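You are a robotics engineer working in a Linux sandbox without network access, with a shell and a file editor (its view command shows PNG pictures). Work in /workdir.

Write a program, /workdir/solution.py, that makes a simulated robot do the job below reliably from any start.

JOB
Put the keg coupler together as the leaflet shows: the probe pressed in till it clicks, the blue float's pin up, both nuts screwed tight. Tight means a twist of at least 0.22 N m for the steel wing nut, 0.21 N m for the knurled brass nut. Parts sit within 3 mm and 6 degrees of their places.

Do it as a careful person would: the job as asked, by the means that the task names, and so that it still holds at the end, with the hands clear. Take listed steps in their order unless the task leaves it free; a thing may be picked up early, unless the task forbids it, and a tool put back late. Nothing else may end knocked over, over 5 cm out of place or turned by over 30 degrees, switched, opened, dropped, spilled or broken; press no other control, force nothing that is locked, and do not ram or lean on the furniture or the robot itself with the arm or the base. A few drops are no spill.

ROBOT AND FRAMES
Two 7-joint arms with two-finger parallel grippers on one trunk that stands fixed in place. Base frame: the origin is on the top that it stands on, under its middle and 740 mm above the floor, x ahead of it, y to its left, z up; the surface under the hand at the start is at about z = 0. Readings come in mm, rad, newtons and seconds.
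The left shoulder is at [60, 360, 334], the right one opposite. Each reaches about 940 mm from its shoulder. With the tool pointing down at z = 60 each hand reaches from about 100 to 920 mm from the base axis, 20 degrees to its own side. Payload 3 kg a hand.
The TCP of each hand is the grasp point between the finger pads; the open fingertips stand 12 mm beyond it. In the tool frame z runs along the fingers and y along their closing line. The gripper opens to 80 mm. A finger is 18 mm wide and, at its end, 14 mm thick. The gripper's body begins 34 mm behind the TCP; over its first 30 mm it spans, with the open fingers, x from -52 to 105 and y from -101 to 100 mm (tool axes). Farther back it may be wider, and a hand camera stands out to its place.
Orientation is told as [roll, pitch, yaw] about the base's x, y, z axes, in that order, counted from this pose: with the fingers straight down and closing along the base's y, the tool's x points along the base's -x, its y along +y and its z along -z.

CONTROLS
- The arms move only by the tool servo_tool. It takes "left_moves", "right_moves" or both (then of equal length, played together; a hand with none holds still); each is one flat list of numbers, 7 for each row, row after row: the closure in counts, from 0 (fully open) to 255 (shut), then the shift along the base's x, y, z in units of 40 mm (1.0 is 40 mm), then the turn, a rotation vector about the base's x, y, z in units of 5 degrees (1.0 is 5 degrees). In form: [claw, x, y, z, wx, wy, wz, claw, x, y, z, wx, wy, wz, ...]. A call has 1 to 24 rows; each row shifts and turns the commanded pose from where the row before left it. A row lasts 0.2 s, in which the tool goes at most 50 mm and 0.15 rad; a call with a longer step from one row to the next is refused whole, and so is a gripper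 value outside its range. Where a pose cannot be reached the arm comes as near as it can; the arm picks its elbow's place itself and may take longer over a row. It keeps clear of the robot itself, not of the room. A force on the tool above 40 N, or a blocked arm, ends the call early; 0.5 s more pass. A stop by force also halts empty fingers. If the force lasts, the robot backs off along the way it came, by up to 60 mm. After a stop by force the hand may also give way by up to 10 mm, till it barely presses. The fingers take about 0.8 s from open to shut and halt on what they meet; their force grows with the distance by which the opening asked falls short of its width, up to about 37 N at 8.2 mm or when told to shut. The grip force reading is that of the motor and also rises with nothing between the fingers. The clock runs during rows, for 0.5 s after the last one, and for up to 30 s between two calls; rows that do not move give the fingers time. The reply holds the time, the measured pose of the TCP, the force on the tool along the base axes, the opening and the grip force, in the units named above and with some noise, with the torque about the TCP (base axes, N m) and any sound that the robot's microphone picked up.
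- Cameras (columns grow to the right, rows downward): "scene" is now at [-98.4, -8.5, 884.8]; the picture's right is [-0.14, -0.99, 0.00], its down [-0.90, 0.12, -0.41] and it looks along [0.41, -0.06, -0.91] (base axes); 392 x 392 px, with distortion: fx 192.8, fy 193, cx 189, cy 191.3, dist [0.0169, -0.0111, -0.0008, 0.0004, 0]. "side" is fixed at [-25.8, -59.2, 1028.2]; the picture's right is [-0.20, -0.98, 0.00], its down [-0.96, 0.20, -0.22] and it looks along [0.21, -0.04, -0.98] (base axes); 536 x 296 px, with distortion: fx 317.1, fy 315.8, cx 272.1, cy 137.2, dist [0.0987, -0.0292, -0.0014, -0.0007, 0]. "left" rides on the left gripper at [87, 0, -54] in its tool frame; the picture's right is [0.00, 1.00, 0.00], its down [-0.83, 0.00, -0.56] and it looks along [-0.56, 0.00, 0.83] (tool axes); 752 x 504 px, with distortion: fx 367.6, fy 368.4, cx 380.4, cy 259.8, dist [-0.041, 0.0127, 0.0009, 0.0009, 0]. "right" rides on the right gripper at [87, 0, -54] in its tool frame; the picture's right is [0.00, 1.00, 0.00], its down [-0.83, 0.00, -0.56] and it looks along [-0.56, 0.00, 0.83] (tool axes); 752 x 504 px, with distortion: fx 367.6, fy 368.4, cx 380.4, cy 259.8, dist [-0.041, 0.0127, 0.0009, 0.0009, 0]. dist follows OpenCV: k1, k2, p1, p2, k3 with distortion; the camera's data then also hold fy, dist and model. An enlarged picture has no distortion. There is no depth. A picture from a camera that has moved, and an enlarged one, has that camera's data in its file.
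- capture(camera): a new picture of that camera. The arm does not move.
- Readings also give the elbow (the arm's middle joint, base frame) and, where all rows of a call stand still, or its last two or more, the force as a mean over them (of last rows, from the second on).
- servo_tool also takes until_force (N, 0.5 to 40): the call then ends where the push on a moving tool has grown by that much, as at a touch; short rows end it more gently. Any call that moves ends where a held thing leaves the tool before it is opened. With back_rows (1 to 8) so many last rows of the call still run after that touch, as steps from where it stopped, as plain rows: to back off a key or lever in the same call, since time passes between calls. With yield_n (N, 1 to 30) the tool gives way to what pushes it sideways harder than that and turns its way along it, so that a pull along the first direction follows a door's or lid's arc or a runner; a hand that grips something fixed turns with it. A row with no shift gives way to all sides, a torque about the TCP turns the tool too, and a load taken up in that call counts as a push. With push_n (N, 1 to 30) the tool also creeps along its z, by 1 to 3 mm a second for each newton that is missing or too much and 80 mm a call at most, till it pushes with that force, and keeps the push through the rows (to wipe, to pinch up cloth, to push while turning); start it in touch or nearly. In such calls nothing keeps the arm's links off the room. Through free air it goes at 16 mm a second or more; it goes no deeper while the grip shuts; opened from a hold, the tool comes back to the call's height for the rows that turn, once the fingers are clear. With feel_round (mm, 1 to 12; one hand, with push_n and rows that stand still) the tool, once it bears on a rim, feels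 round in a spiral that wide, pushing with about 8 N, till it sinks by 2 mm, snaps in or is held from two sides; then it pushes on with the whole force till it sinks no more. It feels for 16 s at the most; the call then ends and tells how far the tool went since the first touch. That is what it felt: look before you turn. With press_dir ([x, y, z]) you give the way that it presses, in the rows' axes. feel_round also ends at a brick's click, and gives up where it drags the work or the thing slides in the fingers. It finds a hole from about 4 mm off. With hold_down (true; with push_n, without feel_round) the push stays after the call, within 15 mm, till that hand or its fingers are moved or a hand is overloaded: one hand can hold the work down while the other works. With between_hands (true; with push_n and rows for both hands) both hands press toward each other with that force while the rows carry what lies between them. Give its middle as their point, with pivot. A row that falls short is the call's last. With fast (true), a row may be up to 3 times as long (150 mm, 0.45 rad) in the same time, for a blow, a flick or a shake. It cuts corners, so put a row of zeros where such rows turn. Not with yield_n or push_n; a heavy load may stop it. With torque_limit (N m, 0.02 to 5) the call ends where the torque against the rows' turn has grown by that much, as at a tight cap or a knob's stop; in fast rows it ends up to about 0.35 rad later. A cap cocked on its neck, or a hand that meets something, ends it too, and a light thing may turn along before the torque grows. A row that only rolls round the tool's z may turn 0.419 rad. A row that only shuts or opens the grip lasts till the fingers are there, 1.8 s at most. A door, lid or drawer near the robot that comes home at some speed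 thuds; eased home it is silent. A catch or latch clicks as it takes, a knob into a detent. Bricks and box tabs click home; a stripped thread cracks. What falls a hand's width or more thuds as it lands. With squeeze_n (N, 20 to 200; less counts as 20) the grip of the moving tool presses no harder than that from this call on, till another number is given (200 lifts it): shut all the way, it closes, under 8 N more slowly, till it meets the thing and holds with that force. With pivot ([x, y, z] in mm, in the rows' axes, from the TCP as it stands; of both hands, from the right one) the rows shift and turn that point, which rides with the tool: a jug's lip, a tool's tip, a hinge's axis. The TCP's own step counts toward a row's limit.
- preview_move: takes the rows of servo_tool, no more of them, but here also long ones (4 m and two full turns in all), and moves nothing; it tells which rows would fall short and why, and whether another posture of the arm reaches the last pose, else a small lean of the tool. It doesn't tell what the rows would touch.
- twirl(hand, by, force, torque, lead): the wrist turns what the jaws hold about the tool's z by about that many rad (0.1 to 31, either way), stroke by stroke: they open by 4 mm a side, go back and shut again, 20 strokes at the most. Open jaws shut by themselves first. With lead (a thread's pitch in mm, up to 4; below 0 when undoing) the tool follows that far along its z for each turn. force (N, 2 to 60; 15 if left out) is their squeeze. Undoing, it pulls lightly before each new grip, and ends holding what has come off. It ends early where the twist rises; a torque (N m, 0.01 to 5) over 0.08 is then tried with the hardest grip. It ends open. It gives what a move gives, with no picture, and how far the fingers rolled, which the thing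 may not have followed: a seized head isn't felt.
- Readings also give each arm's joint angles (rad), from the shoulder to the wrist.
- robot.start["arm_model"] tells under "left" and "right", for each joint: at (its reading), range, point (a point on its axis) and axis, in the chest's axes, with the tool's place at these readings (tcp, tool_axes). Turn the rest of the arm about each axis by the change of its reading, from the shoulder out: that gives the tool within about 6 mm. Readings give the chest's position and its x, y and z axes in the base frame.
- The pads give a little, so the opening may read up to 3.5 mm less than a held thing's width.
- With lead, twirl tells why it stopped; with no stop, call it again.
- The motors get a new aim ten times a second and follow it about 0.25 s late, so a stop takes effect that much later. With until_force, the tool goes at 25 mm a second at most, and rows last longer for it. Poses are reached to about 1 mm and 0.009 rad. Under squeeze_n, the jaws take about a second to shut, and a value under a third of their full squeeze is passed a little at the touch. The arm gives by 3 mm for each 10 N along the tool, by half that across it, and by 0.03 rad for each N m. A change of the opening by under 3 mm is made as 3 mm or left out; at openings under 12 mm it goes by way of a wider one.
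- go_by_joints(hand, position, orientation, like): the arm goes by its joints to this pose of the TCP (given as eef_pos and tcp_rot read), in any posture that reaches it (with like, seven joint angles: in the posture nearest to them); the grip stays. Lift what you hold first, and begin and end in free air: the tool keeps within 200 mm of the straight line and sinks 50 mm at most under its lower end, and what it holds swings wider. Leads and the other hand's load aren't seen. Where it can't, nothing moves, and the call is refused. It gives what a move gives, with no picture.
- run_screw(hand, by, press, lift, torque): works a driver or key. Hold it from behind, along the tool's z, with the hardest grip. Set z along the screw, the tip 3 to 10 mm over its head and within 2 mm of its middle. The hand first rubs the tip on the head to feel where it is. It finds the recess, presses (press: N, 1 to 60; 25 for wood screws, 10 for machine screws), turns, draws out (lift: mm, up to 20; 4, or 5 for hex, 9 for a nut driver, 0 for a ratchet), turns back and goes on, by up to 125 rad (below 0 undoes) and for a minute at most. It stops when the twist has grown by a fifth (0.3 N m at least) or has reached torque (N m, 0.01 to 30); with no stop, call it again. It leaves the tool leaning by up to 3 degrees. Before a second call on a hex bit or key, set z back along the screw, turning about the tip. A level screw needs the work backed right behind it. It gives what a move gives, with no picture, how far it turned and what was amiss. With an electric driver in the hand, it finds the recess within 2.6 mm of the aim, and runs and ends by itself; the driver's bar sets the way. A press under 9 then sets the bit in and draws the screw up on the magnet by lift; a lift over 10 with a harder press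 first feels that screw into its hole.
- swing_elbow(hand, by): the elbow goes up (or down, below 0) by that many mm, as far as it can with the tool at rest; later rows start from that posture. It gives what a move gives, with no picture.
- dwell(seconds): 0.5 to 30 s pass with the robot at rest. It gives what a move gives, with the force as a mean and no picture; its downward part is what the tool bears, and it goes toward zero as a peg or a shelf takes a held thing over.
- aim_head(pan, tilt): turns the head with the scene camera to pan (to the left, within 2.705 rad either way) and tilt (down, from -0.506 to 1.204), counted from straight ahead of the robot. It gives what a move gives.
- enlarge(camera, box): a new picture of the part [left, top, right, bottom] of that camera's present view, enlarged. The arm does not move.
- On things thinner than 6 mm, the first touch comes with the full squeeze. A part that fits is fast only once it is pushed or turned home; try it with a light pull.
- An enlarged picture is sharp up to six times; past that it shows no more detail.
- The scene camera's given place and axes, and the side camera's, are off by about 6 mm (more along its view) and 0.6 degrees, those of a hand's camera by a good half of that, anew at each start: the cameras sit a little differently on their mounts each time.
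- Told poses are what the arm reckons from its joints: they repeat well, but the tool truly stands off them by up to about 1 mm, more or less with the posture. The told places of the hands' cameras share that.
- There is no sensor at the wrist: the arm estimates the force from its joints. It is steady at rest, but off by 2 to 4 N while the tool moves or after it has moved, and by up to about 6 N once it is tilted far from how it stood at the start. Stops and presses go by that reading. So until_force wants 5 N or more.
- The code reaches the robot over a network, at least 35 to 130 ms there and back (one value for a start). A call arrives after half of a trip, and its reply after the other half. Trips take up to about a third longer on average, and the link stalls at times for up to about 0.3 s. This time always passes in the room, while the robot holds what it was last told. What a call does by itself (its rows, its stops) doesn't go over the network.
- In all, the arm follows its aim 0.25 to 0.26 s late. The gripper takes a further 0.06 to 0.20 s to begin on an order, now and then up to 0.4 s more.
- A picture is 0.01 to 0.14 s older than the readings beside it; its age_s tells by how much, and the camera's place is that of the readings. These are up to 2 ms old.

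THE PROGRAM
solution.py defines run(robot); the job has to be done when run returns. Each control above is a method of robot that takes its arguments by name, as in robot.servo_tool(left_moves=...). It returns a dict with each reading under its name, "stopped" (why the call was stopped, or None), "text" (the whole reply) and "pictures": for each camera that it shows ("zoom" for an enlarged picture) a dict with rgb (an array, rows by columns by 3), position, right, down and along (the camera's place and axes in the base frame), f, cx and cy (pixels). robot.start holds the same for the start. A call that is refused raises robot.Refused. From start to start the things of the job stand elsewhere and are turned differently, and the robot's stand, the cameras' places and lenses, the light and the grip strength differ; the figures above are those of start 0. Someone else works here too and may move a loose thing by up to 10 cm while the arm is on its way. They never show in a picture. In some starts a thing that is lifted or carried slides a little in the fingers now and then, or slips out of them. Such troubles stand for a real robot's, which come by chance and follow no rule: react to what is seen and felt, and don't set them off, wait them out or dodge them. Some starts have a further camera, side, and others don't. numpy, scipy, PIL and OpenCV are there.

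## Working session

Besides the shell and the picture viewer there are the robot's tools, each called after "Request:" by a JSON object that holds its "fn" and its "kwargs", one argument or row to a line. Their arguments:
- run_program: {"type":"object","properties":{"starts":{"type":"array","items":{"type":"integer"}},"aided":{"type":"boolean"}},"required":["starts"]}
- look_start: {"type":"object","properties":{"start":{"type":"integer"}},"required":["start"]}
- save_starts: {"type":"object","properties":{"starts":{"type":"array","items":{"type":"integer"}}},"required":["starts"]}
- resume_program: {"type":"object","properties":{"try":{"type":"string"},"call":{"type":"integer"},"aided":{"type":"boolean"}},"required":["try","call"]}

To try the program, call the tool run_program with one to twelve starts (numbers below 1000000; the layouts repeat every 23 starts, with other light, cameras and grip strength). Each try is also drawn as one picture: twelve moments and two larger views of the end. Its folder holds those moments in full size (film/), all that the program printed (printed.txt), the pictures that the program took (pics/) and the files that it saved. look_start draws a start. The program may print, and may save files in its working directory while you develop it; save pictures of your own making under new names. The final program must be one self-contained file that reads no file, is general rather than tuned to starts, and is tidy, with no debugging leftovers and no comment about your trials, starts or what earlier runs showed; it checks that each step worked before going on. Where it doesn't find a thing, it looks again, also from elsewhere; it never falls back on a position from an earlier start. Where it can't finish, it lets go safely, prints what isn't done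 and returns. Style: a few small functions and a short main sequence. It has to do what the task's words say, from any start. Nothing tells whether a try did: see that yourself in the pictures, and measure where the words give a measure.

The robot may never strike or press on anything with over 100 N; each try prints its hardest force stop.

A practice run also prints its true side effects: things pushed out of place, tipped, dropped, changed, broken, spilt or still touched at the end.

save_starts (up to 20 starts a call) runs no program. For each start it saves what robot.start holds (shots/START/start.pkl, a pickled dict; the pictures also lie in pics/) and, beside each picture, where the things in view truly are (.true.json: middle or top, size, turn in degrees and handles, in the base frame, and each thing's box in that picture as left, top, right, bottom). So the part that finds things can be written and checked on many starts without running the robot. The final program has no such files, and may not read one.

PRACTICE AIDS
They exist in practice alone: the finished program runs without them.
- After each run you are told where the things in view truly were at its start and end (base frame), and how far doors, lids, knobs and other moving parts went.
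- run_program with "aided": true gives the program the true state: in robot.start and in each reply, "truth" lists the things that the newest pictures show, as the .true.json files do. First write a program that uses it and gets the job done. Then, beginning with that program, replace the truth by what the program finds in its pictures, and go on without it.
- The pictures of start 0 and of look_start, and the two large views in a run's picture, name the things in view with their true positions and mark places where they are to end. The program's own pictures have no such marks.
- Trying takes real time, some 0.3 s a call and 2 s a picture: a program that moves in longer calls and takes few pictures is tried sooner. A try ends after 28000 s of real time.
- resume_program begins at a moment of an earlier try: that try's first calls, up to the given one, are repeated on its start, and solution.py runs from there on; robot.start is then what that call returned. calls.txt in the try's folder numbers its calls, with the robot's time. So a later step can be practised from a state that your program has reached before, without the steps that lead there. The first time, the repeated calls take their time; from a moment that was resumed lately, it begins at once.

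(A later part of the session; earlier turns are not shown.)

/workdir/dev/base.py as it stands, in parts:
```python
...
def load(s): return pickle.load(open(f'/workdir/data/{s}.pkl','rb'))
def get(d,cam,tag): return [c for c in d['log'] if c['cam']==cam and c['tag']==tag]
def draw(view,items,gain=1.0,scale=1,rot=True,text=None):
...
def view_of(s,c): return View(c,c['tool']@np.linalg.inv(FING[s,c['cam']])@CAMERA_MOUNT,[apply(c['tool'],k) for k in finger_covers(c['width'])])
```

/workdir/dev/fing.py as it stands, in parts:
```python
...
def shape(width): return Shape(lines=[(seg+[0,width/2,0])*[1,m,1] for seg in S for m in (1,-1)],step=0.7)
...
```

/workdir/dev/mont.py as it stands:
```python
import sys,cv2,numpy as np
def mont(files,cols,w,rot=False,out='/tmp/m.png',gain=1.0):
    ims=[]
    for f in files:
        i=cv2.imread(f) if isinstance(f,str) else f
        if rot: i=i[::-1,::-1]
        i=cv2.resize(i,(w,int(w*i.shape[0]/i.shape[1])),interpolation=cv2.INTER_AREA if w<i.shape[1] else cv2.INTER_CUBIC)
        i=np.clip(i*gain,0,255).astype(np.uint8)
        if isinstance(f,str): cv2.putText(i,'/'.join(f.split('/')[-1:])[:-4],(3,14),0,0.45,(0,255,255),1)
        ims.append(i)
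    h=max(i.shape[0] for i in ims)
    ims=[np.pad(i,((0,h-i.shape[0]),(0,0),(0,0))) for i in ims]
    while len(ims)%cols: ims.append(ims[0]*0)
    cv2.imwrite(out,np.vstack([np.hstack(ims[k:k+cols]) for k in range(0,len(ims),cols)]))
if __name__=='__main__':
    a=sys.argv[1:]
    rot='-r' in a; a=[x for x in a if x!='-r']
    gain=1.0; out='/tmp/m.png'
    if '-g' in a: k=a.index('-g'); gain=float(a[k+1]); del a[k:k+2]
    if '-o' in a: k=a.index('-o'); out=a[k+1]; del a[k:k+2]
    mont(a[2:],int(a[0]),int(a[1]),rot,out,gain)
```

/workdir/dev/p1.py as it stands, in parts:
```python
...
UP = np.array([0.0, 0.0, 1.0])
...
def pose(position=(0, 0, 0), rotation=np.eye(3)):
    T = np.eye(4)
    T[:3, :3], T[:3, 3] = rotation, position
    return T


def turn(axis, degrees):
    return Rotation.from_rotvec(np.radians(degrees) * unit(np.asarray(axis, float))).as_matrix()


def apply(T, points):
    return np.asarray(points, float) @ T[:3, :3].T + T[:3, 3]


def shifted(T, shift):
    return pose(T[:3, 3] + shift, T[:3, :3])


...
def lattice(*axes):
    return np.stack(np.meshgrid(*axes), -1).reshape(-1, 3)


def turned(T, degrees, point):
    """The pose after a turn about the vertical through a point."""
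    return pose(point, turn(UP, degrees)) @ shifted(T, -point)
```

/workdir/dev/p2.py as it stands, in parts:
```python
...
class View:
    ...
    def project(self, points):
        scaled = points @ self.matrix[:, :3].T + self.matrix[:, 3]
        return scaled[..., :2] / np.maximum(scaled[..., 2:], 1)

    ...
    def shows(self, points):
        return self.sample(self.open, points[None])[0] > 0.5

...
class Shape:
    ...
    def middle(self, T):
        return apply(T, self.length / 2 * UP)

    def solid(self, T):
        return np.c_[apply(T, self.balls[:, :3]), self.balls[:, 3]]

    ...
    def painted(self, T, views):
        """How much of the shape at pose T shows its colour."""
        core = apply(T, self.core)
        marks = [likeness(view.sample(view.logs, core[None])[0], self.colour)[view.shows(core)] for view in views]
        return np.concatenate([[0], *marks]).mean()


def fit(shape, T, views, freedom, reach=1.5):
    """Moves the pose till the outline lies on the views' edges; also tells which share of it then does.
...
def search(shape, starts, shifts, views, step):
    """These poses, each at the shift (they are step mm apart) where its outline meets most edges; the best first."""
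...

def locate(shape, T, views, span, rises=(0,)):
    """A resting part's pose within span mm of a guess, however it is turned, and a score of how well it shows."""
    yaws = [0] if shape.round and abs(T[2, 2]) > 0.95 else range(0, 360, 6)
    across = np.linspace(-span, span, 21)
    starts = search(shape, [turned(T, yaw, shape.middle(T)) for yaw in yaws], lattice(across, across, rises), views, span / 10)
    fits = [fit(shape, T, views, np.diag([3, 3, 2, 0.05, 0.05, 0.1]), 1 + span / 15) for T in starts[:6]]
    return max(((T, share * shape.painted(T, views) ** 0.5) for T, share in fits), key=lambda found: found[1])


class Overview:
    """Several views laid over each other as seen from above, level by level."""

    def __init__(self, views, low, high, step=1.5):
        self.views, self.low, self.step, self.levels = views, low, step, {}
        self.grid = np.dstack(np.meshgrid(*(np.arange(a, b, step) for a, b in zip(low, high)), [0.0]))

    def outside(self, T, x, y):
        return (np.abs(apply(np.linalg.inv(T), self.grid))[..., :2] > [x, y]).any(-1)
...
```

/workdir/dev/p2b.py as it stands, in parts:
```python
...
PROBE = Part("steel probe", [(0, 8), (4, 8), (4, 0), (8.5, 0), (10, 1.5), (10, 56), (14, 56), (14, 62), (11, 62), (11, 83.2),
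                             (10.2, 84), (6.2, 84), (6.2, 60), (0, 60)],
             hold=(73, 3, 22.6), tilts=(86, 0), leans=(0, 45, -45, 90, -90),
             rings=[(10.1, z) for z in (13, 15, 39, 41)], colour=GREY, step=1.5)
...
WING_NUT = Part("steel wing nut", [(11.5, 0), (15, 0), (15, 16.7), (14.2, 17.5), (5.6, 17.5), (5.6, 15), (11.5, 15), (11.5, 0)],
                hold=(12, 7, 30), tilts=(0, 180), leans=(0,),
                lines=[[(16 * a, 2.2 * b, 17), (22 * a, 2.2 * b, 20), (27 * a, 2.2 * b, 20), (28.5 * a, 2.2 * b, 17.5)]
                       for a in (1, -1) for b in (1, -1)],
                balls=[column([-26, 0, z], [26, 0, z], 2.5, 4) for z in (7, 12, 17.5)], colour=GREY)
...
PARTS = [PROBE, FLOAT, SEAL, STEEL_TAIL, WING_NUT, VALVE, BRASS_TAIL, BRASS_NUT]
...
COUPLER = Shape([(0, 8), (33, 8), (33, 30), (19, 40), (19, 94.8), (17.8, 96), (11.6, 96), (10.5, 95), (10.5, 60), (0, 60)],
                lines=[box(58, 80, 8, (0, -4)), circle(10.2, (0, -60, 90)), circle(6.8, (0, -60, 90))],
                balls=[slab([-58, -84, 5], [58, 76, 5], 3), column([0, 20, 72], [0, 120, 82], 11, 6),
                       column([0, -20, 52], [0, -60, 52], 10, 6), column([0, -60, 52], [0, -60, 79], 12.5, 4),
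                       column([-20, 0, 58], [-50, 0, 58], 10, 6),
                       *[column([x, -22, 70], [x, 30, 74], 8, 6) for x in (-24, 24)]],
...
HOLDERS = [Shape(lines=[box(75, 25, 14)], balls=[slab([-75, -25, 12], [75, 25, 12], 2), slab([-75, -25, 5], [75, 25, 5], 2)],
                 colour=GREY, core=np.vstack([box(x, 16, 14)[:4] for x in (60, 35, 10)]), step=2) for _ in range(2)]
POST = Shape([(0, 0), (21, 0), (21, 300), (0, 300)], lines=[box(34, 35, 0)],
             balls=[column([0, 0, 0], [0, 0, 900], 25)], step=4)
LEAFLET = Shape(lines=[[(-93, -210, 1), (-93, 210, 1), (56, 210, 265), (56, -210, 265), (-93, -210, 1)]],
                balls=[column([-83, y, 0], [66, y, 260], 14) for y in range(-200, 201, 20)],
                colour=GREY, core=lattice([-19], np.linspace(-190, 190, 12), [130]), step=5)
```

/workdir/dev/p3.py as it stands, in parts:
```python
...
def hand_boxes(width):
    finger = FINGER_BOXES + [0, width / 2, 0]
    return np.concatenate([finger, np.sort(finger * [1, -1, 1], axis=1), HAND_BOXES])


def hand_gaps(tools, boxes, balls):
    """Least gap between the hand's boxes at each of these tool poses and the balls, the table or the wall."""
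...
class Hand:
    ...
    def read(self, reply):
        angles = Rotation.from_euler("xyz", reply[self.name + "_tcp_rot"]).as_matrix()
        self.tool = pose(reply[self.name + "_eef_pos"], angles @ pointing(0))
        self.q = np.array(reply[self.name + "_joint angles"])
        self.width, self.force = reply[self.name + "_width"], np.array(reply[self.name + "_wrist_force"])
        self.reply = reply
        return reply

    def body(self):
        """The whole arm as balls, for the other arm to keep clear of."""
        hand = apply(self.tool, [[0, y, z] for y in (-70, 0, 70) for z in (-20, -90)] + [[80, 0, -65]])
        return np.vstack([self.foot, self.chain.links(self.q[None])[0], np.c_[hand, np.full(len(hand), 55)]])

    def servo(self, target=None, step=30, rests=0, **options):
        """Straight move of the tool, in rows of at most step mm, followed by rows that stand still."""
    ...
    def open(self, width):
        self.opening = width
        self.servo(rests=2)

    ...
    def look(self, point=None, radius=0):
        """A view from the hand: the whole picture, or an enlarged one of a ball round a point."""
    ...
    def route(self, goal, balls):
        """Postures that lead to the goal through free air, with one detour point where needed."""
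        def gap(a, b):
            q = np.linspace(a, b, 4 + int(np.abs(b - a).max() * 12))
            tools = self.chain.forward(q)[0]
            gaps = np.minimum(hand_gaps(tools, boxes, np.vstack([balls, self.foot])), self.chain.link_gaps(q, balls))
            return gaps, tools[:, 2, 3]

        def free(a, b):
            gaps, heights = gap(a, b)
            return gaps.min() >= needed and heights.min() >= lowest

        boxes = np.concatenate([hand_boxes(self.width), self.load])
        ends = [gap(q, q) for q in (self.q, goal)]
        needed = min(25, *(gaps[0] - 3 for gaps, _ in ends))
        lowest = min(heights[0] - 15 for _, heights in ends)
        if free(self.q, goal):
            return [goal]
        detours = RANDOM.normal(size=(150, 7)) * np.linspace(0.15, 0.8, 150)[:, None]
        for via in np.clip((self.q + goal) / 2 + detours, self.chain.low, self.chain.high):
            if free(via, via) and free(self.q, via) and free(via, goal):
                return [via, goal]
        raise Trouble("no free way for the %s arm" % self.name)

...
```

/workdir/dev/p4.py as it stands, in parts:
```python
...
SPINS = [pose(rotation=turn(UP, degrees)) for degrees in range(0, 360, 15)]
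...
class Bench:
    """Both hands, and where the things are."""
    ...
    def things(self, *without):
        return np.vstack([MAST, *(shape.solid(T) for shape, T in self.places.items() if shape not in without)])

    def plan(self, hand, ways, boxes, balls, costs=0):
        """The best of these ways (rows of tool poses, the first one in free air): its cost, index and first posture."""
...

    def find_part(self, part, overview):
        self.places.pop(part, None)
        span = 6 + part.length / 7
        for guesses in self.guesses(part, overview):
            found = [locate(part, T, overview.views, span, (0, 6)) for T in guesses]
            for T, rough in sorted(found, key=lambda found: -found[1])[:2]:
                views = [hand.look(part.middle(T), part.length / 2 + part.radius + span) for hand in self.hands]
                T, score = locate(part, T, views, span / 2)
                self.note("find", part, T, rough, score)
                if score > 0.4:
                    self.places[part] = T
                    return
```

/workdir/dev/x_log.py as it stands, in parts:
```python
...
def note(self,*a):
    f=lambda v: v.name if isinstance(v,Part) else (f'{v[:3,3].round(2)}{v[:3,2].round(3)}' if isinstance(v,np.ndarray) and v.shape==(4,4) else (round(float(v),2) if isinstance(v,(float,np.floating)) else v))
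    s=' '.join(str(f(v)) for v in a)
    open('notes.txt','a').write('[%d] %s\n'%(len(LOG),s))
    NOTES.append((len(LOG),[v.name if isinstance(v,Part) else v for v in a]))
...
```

View /tmp/m.png

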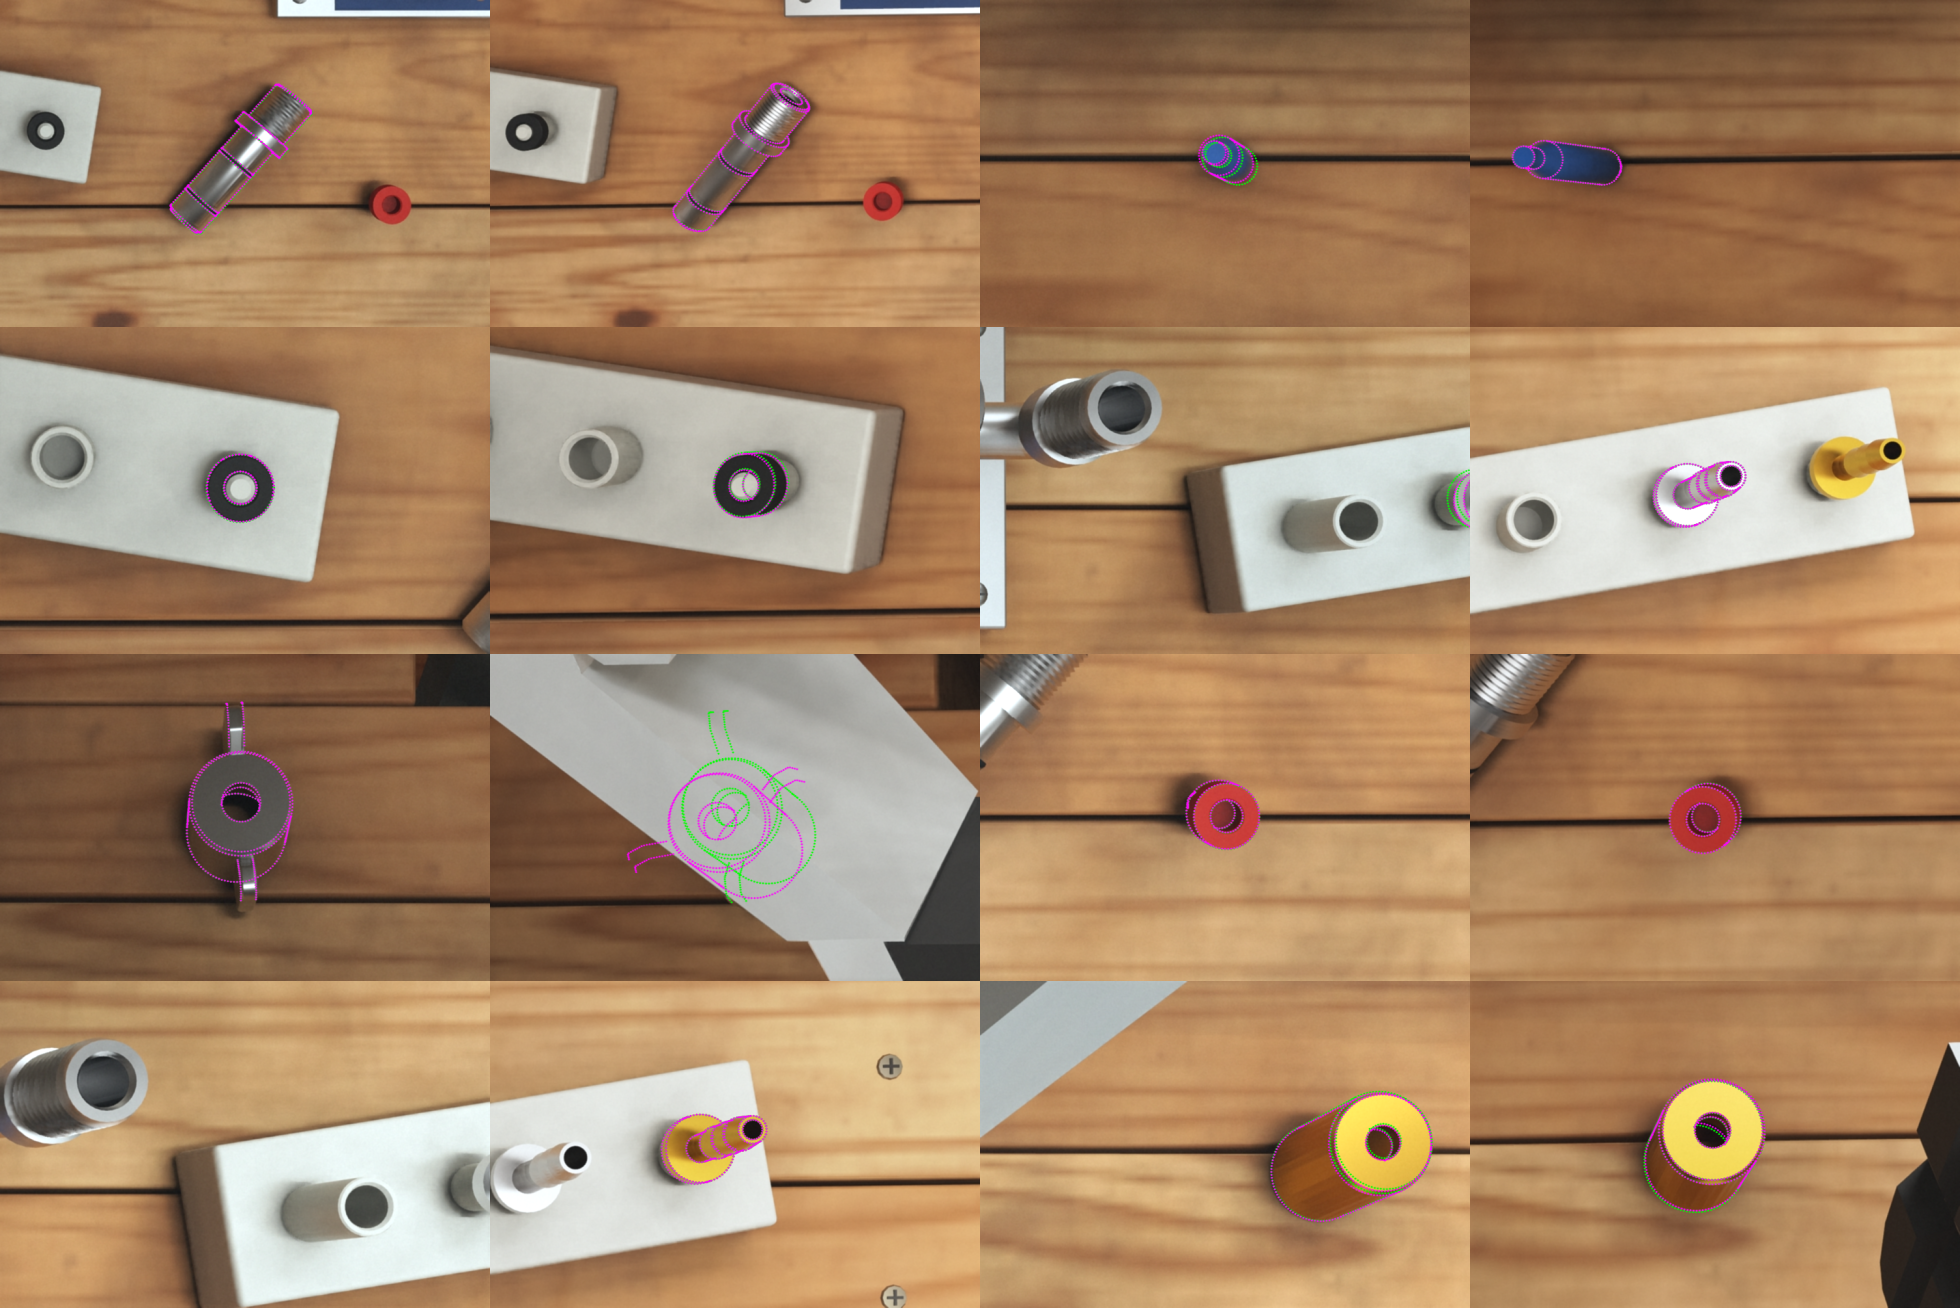

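```bash
cd /workdir/dev; python3 - <<'E'
p=open('p2.py').read()
a=p.index('def locate'); b=p.index('class Overview')
p=p[:a]+'''def locate(shape, T, views, span):
    """A resting part's pose within span mm of a guess, however it is turned, and a score of how well it shows."""
    upright, across = abs(T[2, 2]) > 0.95, np.linspace(-span, span, 21)
    starts = [turned(T, yaw, shape.middle(T)) for yaw in range(0, 360, 360 if upright and shape.round else 6)]
    starts = search(shape, starts, lattice(across, across, [0]), views, span / 10)[:6]
    freedom = np.diag([3, 3, 0.1, 0, 0, 0.1] if upright else [3, 3, 3, 0.05, 0.05, 0.1])
    fits = [fit(shape, start, views, freedom, 1 + span / 15) for start in [T, *starts]]
    return max(((T, share * shape.painted(T, views) ** 0.5) for T, share in fits), key=lambda found: found[1])


'''+p[b:]
open('p2.py','w').write(p)
p=open('p4.py').read()
a=p.index('    def find_part')
p=p[:a]+'''    def floor(self, point):
        """The height of what a thing rests on at this point: the coupler's plate or the table."""
        return 8.0 * (np.abs(apply(np.linalg.inv(self.places[COUPLER]), point)[:2] - [0, -4]) < [58, 80]).all()

    def find_part(self, part, overview):
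        self.places.pop(part, None)
        span = 6 + part.length / 7
        for guesses in self.guesses(part, overview):
            found = [locate(part, shifted(T, self.floor(part.middle(T)) * UP), overview.views, span) for T in guesses]
            for T, rough in sorted(found, key=lambda found: -found[1])[:2]:
                shown = [view.shows(apply(T, part.core)).mean() - np.linalg.norm(view.eye - T[:3, 3]) / 1000
                         for view in overview.views[-2:]]
                view = self.hands[np.argmax(shown)].look(part.middle(T), part.length / 2 + part.radius + span)
                T, score = locate(part, T, [view], span / 2)
                self.note("find", part, T, rough, score)
                if score > 0.4:
                    self.places[part] = T
                    return

    def plan_take(self, hand, part, grip):
        """The best way to take a part in this grip: its cost, the tool pose, the opening and the posture above."""
        T, ways, costs = self.places[part], [], []
        for spin in SPINS[::1 if part.round else 12]:
            tool = T @ spin @ np.linalg.inv(grip)
            tips = apply(tool, lattice([-7.5, 7.5], [-25, 25], [12]))[:, 2].min()
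            rise = max(self.floor(tool[:3, 3]) + 1.5 - tips, 0)
            if tool[2, 2] < -0.3 and abs(tool[2, 1]) < 0.3 and rise < 7:
                ways.append([shifted(tool, (rise + up) * UP) for up in (55, 25, 0)])
                costs.append(rise / 3 + 5 * abs(tool[2, 1]) + 3 * (1 + tool[2, 2]))
        best = np.inf, None, None, None
        for extra in (14, 7) if ways else ():
            cost, k, posture = self.plan(hand, ways, hand_boxes(part.width + extra), self.things(), np.array(costs) + 14 / extra)
            if cost < best[0]:
                best = cost, ways[k][-1], part.width + extra, posture
        return best

    def plan_put(self, hand, part, grip, seat, rise):
        """The best way to bring a held part down to a pose from rise mm above: its cost, the tool pose and the posture."""
        tools = [seat @ spin @ np.linalg.inv(grip) for spin in SPINS]
        ways = [[shifted(tool, up * UP) for up in (rise, rise / 2, 0)] for tool in tools]
        cost, k, posture = self.plan(hand, ways, hand_boxes(part.width + 6), self.things(part))
        return cost, tools[k], posture

    def examine(self, hand, shape, T, radius, freedom):
        """A shape's pose as seen from where the hand is and, where there is room, from there with the wrist turned."""
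        start, point = hand.tool, shape.middle(T)
        views, balls = [hand.look(point, radius)], np.vstack([self.things(), hand.foot])
        for degrees in np.array([70, -70, 45, -45]) * -np.sign(hand.q[6] + 1e-6):
            sweep = [start @ pose(rotation=turn(UP, part * degrees)) for part in (0.3, 0.7, 1)]
            if abs(hand.q[6] + np.radians(degrees)) < hand.chain.high[6] and hand_gaps(sweep, hand.boxes(), balls).min() > 8:
                hand.servo(sweep[-1], rests=1)
                views.append(hand.look(point, radius))
                hand.servo(start, rests=1)
                break
        return views
'''
open('p4.py','w').write(p)
p=open('p3.py').read()
p=p.replace('''        boxes = np.concatenate([hand_boxes(self.width), self.load])
''','').replace("hand_gaps(tools, boxes, np.vstack([balls, self.foot]))","hand_gaps(tools, self.boxes(), np.vstack([balls, self.foot]))")
p=p.replace('''    def body(self):''','''    def boxes(self):
        return np.concatenate([hand_boxes(self.width), self.load])

    def body(self):''')
open('p3.py','w').write(p)
E
cat > sim.py <<'E'
# offline stand-in robot for planning tests
exec(open('/workdir/dev/base.py').read()); exec(open('/workdir/dev/p4.py').read())
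PO=pickle.load(open('/workdir/data/poses.pkl','rb'))
class FakeRobot:
    def __init__(s,k):
        import os
        s.start=pickle.load(open(f'/workdir/shots/{k}/start.pkl','rb'))
def bench(s):
    b=Bench(FakeRobot(s)); pl=pickle.load(open(f'/workdir/data/places{s}.pkl','rb')); tr=load(s)['truth']
    t=tr['leaflet']
    b.places={COUPLER:pl['coupler'],POST:pl['post'],LEAFLET:pose([*t['centre'][:2],0],turn(UP,t['yaw']+90)),HOLDERS[0]:pl['h0'],HOLDERS[1]:pl['h1']}
    for p,n in zip(PARTS,['steel probe','blue check float','black seal','steel hose tail','steel wing nut','red gas valve','brass hose tail','knurled brass nut']):
        t=tr[n]; T=PO.get((s,n),pl.get(n))
        if T is None or abs(T[2,2])>0.95:
            T=pose(t['centre'],turn(UP,t['yaw'])@turn([1,0,0],180*(t['tilt']>120)))@pose(-(10 if p is WING_NUT else p.length/2)*UP)
        b.places[p]=T
    return b
E
cat > /tmp/e.py <<'E'
exec(open('/workdir/dev/sim.py').read())
for s in map(int,sys.argv[1:]):
    b=bench(s); t=time.time(); out=[]
    for h in b.hands:
        for g,l in zip(PROBE.grips,(0,45,-45,90,-90)):
            c,T,w,q=b.plan_take(h,PROBE,g)
            if c<np.inf:
                c2,T2,q2=b.plan_put(h,PROBE,g,b.places[COUPLER]@pose(55*UP),70)
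                out.append('%s%d: %.1f+%.1f'%(h.name[0],l,c,c2))
    print(s,round(time.time()-t,1),out,flush=True)
E
ls /workdir/shots; export OMP_NUM_THREADS=1; (python3 /tmp/e.py $(seq 0 11) > /tmp/o1 2>&1 & python3 /tmp/e.py $(seq 12 22) > /tmp/o2 2>&1; wait); cat /tmp/o1 /tmp/o2
```

```text
0
1
10
11
12
13
14
15
16
17
18
19
2
20
21
22
3
4
5
6
7
8
9
0 0.2 []
1 0.1 []
2 0.1 []
3 1.7 ['l-45: 5.8+0.0', 'r-45: 4.9+0.0', 'r90: 3.7+3.3', 'r-90: 5.7+4.9']
4 2.0 ['l-45: 10.1+0.0', 'l90: 10.3+1.7', 'l-90: 10.3+4.5', 'r-45: 7.4+0.0', 'r90: 9.1+3.0', 'r-90: 9.0+5.3']
5 0.8 ['l-90: 6.4+3.7', 'r-90: 6.2+4.9']
6 1.1 ['l-45: 7.3+0.0', 'l90: 7.6+1.6', 'r90: 8.7+3.3']
7 0.1 []
8 1.7 ['l-45: 8.0+0.0', 'l90: 4.6+1.6', 'l-90: 10.0+3.7', 'r90: 3.7+3.3', 'r-90: 8.1+4.9']
9 1.5 ['l-45: 9.4+0.0', 'r-45: 10.5+0.0', 'r90: 9.0+3.0', 'r-90: 9.2+5.3']
10 2.3 ['l-45: 4.8+0.0', 'l90: 7.7+1.6', 'l-90: 11.4+3.7', 'r-45: 11.8+0.0', 'r90: 9.8+3.3', 'r-90: 11.0+4.9']
11 1.0 ['r90: 8.3+3.3', 'r-90: 10.4+4.9']
12 1.3 ['l-45: 7.5+0.0', 'r-45: 14.5+0.0']
13 2.2 ['l-45: 12.0+0.0', 'l90: 4.0+1.7', 'l-90: 4.0+4.5', 'r-45: 7.5+0.0', 'r90: 8.4+3.0', 'r-90: 8.1+5.3']
14 1.9 ['l-45: 7.4+0.0', 'l90: 5.0+1.6', 'l-90: 5.2+3.7', 'r90: 3.7+3.3', 'r-90: 3.7+4.9']
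15 1.1 ['l90: 7.4+1.6', 'l-90: 7.3+3.7', 'r90: 3.7+3.3', 'r-90: 4.3+4.9']
16 2.1 ['l-45: 5.7+0.0', 'l90: 6.8+1.6', 'l-90: 6.8+3.7', 'r-45: 7.0+0.0', 'r90: 3.9+3.3', 'r-90: 3.9+4.9']
17 0.8 ['r90: 7.1+3.3', 'r-90: 3.7+4.9']
18 0.9 ['l-45: 11.9+0.0', 'r-45: 9.7+0.0']
19 0.2 []
20 0.1 []
21 0.7 ['l90: 4.2+1.6', 'r90: 3.9+3.3']
22 0.1 []
```

```bash
cd /workdir; cat > /tmp/e.py <<'E'
exec(open('/workdir/dev/sim.py').read())
for s in (0,1,2,7,19,20,22):
    b=bench(s); T=b.places[PROBE]; g=PROBE.grips[3]; print(s,T[:3,3],T[:3,2],T[:3,1])
    for spin in SPINS:
        tool=T@spin@np.linalg.inv(g)
        if tool[2,2]<-0.95:
            print('  ',tool[:3,3],tool[:3,2],{(getattr(k,'name','') or [n for n,v in globals().items() if v is k][:1].__repr__()):hand_gaps([tool],hand_boxes(36.6),k.solid(P)).round(1)[0] for k,P in b.places.items() if hand_gaps([tool],hand_boxes(36.6),k.solid(P))[0]<4})
E
OMP_NUM_THREADS=1 python3 /tmp/e.py
```

```text
0 [275.78 -72.8   18.7 ] [-0.17 -0.98  0.06] [ 0.99 -0.17 -0.  ]
   [ 264.29 -144.58   25.98] [-0.26 -0.01 -0.96] {'knurled brass nut': np.float64(0.0)}
   [ 263.52 -144.44   26.08] [-0.01 -0.06 -1.  ] {'steel probe': np.float64(3.9), 'knurled brass nut': np.float64(0.0)}
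   [ 262.76 -144.32   25.98] [ 0.25 -0.1  -0.96] {'knurled brass nut': np.float64(0.0)}
1 [124.56 212.04  11.52] [0.63 0.78 0.07] [-0.78  0.63 -0.  ]
   [169.46 269.13  19.42] [ 0.24 -0.11 -0.96] {"['COUPLER']": np.float64(-1.8), "['POST']": np.float64(-1.8), "['LEAFLET']": np.float64(-1.8), '[]': np.float64(-1.8), 'steel probe': np.float64(-1.8), 'blue float': np.float64(-1.8), 'black seal': np.float64(-1.8), 'steel hose tail': np.float64(-1.8), 'steel wing nut': np.float64(-1.8), 'red valve': np.float64(-1.8), 'brass hose tail': np.float64(-1.8), 'knurled brass nut': np.float64(-1.8)}
   [170.06 268.64  19.52] [ 0.04  0.05 -1.  ] {'steel probe': np.float64(3.9)}
   [170.67 268.16  19.42] [-0.16  0.21 -0.96] {"['COUPLER']": np.float64(-1.8), "['POST']": np.float64(-1.8), "['LEAFLET']": np.float64(-1.8), '[]': np.float64(-1.8), 'steel probe': np.float64(-1.8), 'blue float': np.float64(-1.8), 'black seal': np.float64(-1.8), 'steel hose tail': np.float64(-1.8), 'steel wing nut': np.float64(-1.8), 'red valve': np.float64(-1.8), 'brass hose tail': np.float64(-1.8), 'knurled brass nut': np.float64(-1.8)}
2 [455.32   7.03  10.96] [-0.65  0.76  0.06] [-0.76 -0.65 -0.  ]
   [407.48  61.74  18.47] [ 0.16  0.21 -0.96] {"['COUPLER']": np.float64(-11.0), "['POST']": np.float64(-5.5), "['LEAFLET']": np.float64(-5.5), '[]': np.float64(-5.5), 'steel probe': np.float64(-5.5), 'blue float': np.float64(-5.5), 'black seal': np.float64(-5.5), 'steel hose tail': np.float64(-5.5), 'steel wing nut': np.float64(-5.5), 'red valve': np.float64(-5.5), 'brass hose tail': np.float64(-5.5), 'knurled brass nut': np.float64(-5.5)}
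   [408.07  62.24  18.57] [-0.04  0.05 -1.  ] {"['COUPLER']": np.float64(-11.0), 'steel probe': np.float64(3.9), 'blue float': np.float64(0.0)}
   [408.66  62.75  18.47] [-0.24 -0.12 -0.96] {"['COUPLER']": np.float64(-9.1), "['POST']": np.float64(-5.5), "['LEAFLET']": np.float64(-5.5), '[]': np.float64(-5.5), 'steel probe': np.float64(-5.5), 'blue float': np.float64(-5.5), 'black seal': np.float64(-5.5), 'steel hose tail': np.float64(-5.5), 'steel wing nut': np.float64(-5.5), 'red valve': np.float64(-5.5), 'brass hose tail': np.float64(-5.5), 'knurled brass nut': np.float64(-5.5)}
7 [344.86 143.58  10.76] [ 0.54 -0.84  0.07] [0.84 0.54 0.  ]
   [384.55  82.78  18.9 ] [-0.18 -0.2  -0.96] {"['COUPLER']": np.float64(-11.0), "['POST']": np.float64(-3.9), "['LEAFLET']": np.float64(-3.9), '[]': np.float64(-3.9), 'steel probe': np.float64(-3.9), 'blue float': np.float64(-3.9), 'black seal': np.float64(-3.9), 'steel hose tail': np.float64(-3.9), 'steel wing nut': np.float64(-3.9), 'red valve': np.float64(-3.9), 'brass hose tail': np.float64(-3.9), 'knurled brass nut': np.float64(-3.9)}
   [383.89  82.37  19.  ] [ 0.04 -0.06 -1.  ] {"['COUPLER']": np.float64(-11.0), 'steel probe': np.float64(3.9)}
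   [383.24  81.95  18.9 ] [ 0.26  0.08 -0.96] {"['COUPLER']": np.float64(-11.0), "['POST']": np.float64(-3.9), "['LEAFLET']": np.float64(-3.9), '[]': np.float64(-3.9), 'steel probe': np.float64(-3.9), 'blue float': np.float64(-3.9), 'black seal': np.float64(-3.9), 'steel hose tail': np.float64(-3.9), 'steel wing nut': np.float64(-3.9), 'red valve': np.float64(-3.9), 'brass hose tail': np.float64(-3.9), 'knurled brass nut': np.float64(-3.9)}
19 [356.11 165.16  10.76] [-0.3  -0.95  0.06] [ 0.95 -0.3  -0.  ]
   [335.19  95.53  17.95] [-0.26  0.02 -0.96] {"['COUPLER']": np.float64(-11.0), "['POST']": np.float64(-7.5), "['LEAFLET']": np.float64(-7.5), '[]': np.float64(-7.5), 'steel probe': np.float64(-7.5), 'blue float': np.float64(-7.5), 'black seal': np.float64(-7.5), 'steel hose tail': np.float64(-7.5), 'steel wing nut': np.float64(-7.5), 'red valve': np.float64(-7.5), 'brass hose tail': np.float64(-7.5), 'knurled brass nut': np.float64(-7.5)}
   [334.45  95.76  18.05] [-0.02 -0.06 -1.  ] {"['COUPLER']": np.float64(-9.7), 'steel probe': np.float64(3.9)}
   [333.71  95.99  17.95] [ 0.23 -0.13 -0.96] {"['COUPLER']": np.float64(-7.4), "['POST']": np.float64(-7.4), "['LEAFLET']": np.float64(-7.4), '[]': np.float64(-7.4), 'steel probe': np.float64(-7.4), 'blue float': np.float64(-7.4), 'black seal': np.float64(-7.4), 'steel hose tail': np.float64(-7.4), 'steel wing nut': np.float64(-7.4), 'red valve': np.float64(-7.4), 'brass hose tail': np.float64(-7.4), 'knurled brass nut': np.float64(-7.4)}
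20 [345.78 116.95  11.48] [ 0.8  -0.6   0.06] [ 0.6  0.8 -0. ]
   [404.35  73.89  18.78] [-0.11 -0.24 -0.96] {"['COUPLER']": np.float64(-10.6), "['POST']": np.float64(-4.2), "['LEAFLET']": np.float64(-4.2), '[]': np.float64(-4.2), 'steel probe': np.float64(-4.2), 'blue float': np.float64(-4.2), 'black seal': np.float64(-4.2), 'steel hose tail': np.float64(-4.2), 'steel wing nut': np.float64(-4.2), 'red valve': np.float64(-4.2), 'brass hose tail': np.float64(-4.2), 'knurled brass nut': np.float64(-4.2)}
   [403.88  73.28  18.88] [ 0.05 -0.04 -1.  ] {"['COUPLER']": np.float64(-11.0), 'steel probe': np.float64(3.9)}
   [403.42  72.65  18.78] [ 0.2   0.17 -0.96] {"['COUPLER']": np.float64(-11.0), "['POST']": np.float64(-4.2), "['LEAFLET']": np.float64(-4.2), '[]': np.float64(-4.2), 'steel probe': np.float64(-4.2), 'blue float': np.float64(-4.2), 'black seal': np.float64(-4.2), 'steel hose tail': np.float64(-4.2), 'steel wing nut': np.float64(-4.2), 'red valve': np.float64(-4.2), 'brass hose tail': np.float64(-4.2), 'knurled brass nut': np.float64(-4.2)}
22 [ 483.48 -114.22   11.03] [-0.31  0.95  0.06] [-0.95 -0.31  0.  ]
   [460.37 -45.32  18.56] [ 0.23  0.14 -0.96] {"['COUPLER']": np.float64(-10.0), "['POST']": np.float64(-5.1), "['LEAFLET']": np.float64(-5.1), '[]': np.float64(-5.1), 'steel probe': np.float64(-5.1), 'blue float': np.float64(-5.1), 'black seal': np.float64(-5.1), 'steel hose tail': np.float64(-5.1), 'steel wing nut': np.float64(-5.1), 'red valve': np.float64(-5.1), 'brass hose tail': np.float64(-5.1), 'knurled brass nut': np.float64(-5.1)}
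   [461.11 -45.08  18.66] [-0.02  0.06 -1.  ] {"['COUPLER']": np.float64(-10.0), 'steel probe': np.float64(3.9)}
   [461.85 -44.84  18.56] [-0.27 -0.02 -0.96] {"['COUPLER']": np.float64(-8.0), "['POST']": np.float64(-5.2), "['LEAFLET']": np.float64(-5.2), '[]': np.float64(-5.2), 'steel probe': np.float64(-5.2), 'blue float': np.float64(-5.2), 'black seal': np.float64(-5.2), 'steel hose tail': np.float64(-5.2), 'steel wing nut': np.float64(-5.2), 'red valve': np.float64(-5.2), 'brass hose tail': np.float64(-5.2), 'knurled brass nut': np.float64(-5.2)}
```

```bash
cd /workdir; cat > /tmp/e.py <<'E'
exec(open('/workdir/dev/sim.py').read())
for s in map(int,sys.argv[1:]):
    b=bench(s); t=time.time(); out=[]
    for hold in (73,43,26,10):
      for l in (45,-45,68,-68,90,-90,112,-112,135,-135):
        g=pose(3*UP,turn([0,1,0],180-l))@pose(-hold*UP)
        T=b.places[PROBE]; best=-99
        for sp in np.r_[-20,-10,0,10,20,160,170,180,190,200]:
            tool=T@pose(rotation=turn(UP,sp))@np.linalg.inv(g)
            if tool[2,2]>-0.3: continue
            tips = apply(tool, lattice([-7.5, 7.5], [-15, 15,31,-31], [12]))[:, 2].min()
            rise=max(1.5-tips,0)
            if rise>7: continue
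            tool=shifted(tool,rise*UP)
            gap=hand_gaps([tool,tool@pose(-25*UP),tool@pose(-50*UP)],hand_boxes(31),np.vstack([b.things(PROBE),b.hands[0].foot,b.hands[1].foot])).min()
            best=max(best,gap)
        if best>1: out.append('%d/%d:%d'%(hold,l,best))
    print(s,' '.join(out),flush=True)
E
export OMP_NUM_THREADS=1; python3 /tmp/e.py 0 1 2 5 7 11 12 17 18 19 20 21 22
```

```text
0 
1 
2 
5 73/-68:6 73/90:1 73/-90:20 73/112:20 73/-112:14 73/135:6 43/-68:15 43/90:10 43/-90:19 43/112:11 43/-112:11 26/-68:11 26/90:16 26/-90:16 10/-45:10 10/68:11 10/-68:11 10/90:9 10/-90:9
7 73/135:6 43/112:9 43/-112:9 43/135:7 26/90:2 26/-90:2 26/112:11 26/-112:11 26/135:7 10/90:12 10/-90:12 10/112:11 10/-112:11 10/135:7
11 73/90:4 73/-90:4 43/68:1 43/-68:1 43/90:9 43/-90:9 43/112:2 43/-112:2 43/135:1 26/68:5 26/-68:10 26/90:9 26/-90:9 26/112:6 26/-112:6 26/135:1 10/68:10 10/-68:10 10/90:9 10/-90:9 10/112:3 10/-112:3 10/135:1
12 73/-45:1 73/68:5 73/-68:5 43/-45:2
17 73/90:9 73/-90:23 73/112:12 10/90:2 10/-90:2
18 73/-45:12 73/90:8 43/90:3 43/-90:3 26/68:2 26/-68:2 26/90:4 26/-90:4 10/68:10 10/-68:5 10/90:2 10/-90:2
19 73/112:4 73/135:8 43/112:7 43/-112:12 43/135:8 26/-90:13 26/112:11 26/-112:11 26/135:8 10/-68:1 10/-90:11 10/112:11 10/-112:11 10/135:8
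20 43/135:3 26/135:8 10/112:3 10/135:6
21 73/68:10 73/-68:2 73/90:19 73/112:2 43/68:7 43/90:3 10/-45:1
22 26/135:1 10/112:9 10/-112:9
```

```bash
cd /workdir; cat > /tmp/e.py <<'E'
exec(open('/workdir/dev/sim.py').read())
from scipy.spatial import cKDTree
for s in map(int,sys.argv[1:]):
    b=bench(s); t=time.time(); out={}
    T=b.places[PROBE]; balls=np.vstack([b.things(PROBE),b.hands[0].foot,b.hands[1].foot])
    balls=balls[np.linalg.norm(balls[:,:3]-T[:3,3],axis=1)<420]
    for hold,w in ((83,22.6),(73,22.6),(59,28),(45,20),(33,20),(21,20),(10,20),(1,20)):
      for l in (45,-45,68,-68,90,-90,112,-112,135,-135):
       for skew in (0,15,-15,30,-30):
        if skew and abs(l)!=90: continue
        g=pose(3*UP,turn([0,1,0],180-l))@pose(-hold*UP)
        P=apply(T,hold*UP); T2=turned(T,skew,P)
        B=PROBE.solid(T2)[:,:3]; sweep=min((np.linalg.norm(B[:,None]-c[None,:,:3],axis=2)-c[:,3]).min() for c in [balls[np.linalg.norm(balls[:,:3]-P,axis=1)<170]]) if skew else 9
        W=w/np.cos(np.radians(skew))+18*np.tan(np.radians(abs(skew)))+8
        for sp in np.r_[-12,0,12,168,180,192]:
            tool=T2@pose(rotation=turn(UP,sp))@np.linalg.inv(g)
            if tool[2,2]>-0.3: continue
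            tips = apply(tool, lattice([-7.5, 7.5], [W/2+14,-W/2-14], [12]))[:, 2].min()
            rise=max(1.5-tips,0)
            if rise>7: continue
            tool=shifted(tool,rise*UP)
            gap=hand_gaps([tool,tool@pose(-25*UP),tool@pose(-50*UP)],hand_boxes(W),balls).min()
            if gap>1: out[hold,l,skew]=max(out.get((hold,l,skew),(0,0)),(round(gap),round(sweep)))
    print(s,' '.join('%d/%d/%d:%d,%d'%(*k,*v) for k,v in sorted(out.items(),key=lambda kv:-kv[1][0])[:14]),flush=True)
E
export OMP_NUM_THREADS=1; python3 /tmp/e.py 0 1 2 12 20 22
cat > /tmp/f.py <<'E'
exec(open('/workdir/dev/base.py').read())
ims=[]
for s,cam,P in ((0,'right',(269,-114,10)),(1,'left',(151,245,10)),(2,'left',(429,40,10)),(22,'right',(472,-74,10)),(12,'left',(141,-14,10)),(20,'left',(380,92,10))):
    d=load(s); v=view_of(s,get(d,cam,'ahead' if P[0]>400 else 'down')[0]); im=draw(v,[],1.3,3,rot=False); u,w=v.project(np.array(P,float))*3
    im=np.pad(im,((400,400),(400,400),(0,0))); u,w=int(u)+400,int(w)+400
    ims.append(im[w-330:w+330,u-400:u+400][::-1,::-1].copy())
mont(ims,3,660)
E
python3 /tmp/f.py
```

```text
0 83/-68/0:2,9 83/-45/0:1,9
1 33/-90/30:15,0 33/90/30:12,0 21/-90/30:12,2 21/90/30:9,2 45/90/30:8,0 45/-90/30:8,0 21/90/15:4,2 21/-90/15:4,2 10/-90/30:4,4 10/90/30:3,4
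2 33/90/15:6,22 10/90/15:6,16 21/90/15:2,19 21/90/30:2,9 1/90/15:2,14 83/90/30:1,11 83/-90/30:1,11
12 59/90/30:18,18 73/90/30:15,24 73/-90/30:9,24 59/-90/30:9,18 1/90/-30:8,42 1/-90/-30:8,42 83/90/30:7,28 73/-45/0:7,9 73/90/15:7,24 73/-90/15:7,24 83/-90/30:6,28 73/68/0:6,9 73/-68/0:6,9 45/90/30:6,13
20 83/90/30:11,32 1/112/0:11,9 1/90/-30:9,12 1/-90/-30:8,12 73/90/30:7,37 33/135/0:6,9 21/135/0:6,9 10/135/0:6,9 73/90/15:5,40 73/-90/15:5,40 59/90/30:5,44 59/-90/30:5,44 45/90/30:5,46 45/-90/30:5,46
22 10/-90/15:10,0 10/-90/30:10,-2 10/112/0:10,9 10/-112/0:10,9 21/-90/30:9,-1 1/-90/15:9,-1 1/-90/30:9,-1 21/-90/15:8,1 33/135/0:6,9 33/-90/30:5,-1 45/-90/30:3,0 21/90/15:3,1 21/135/0:3,9 1/90/0:3,9
```

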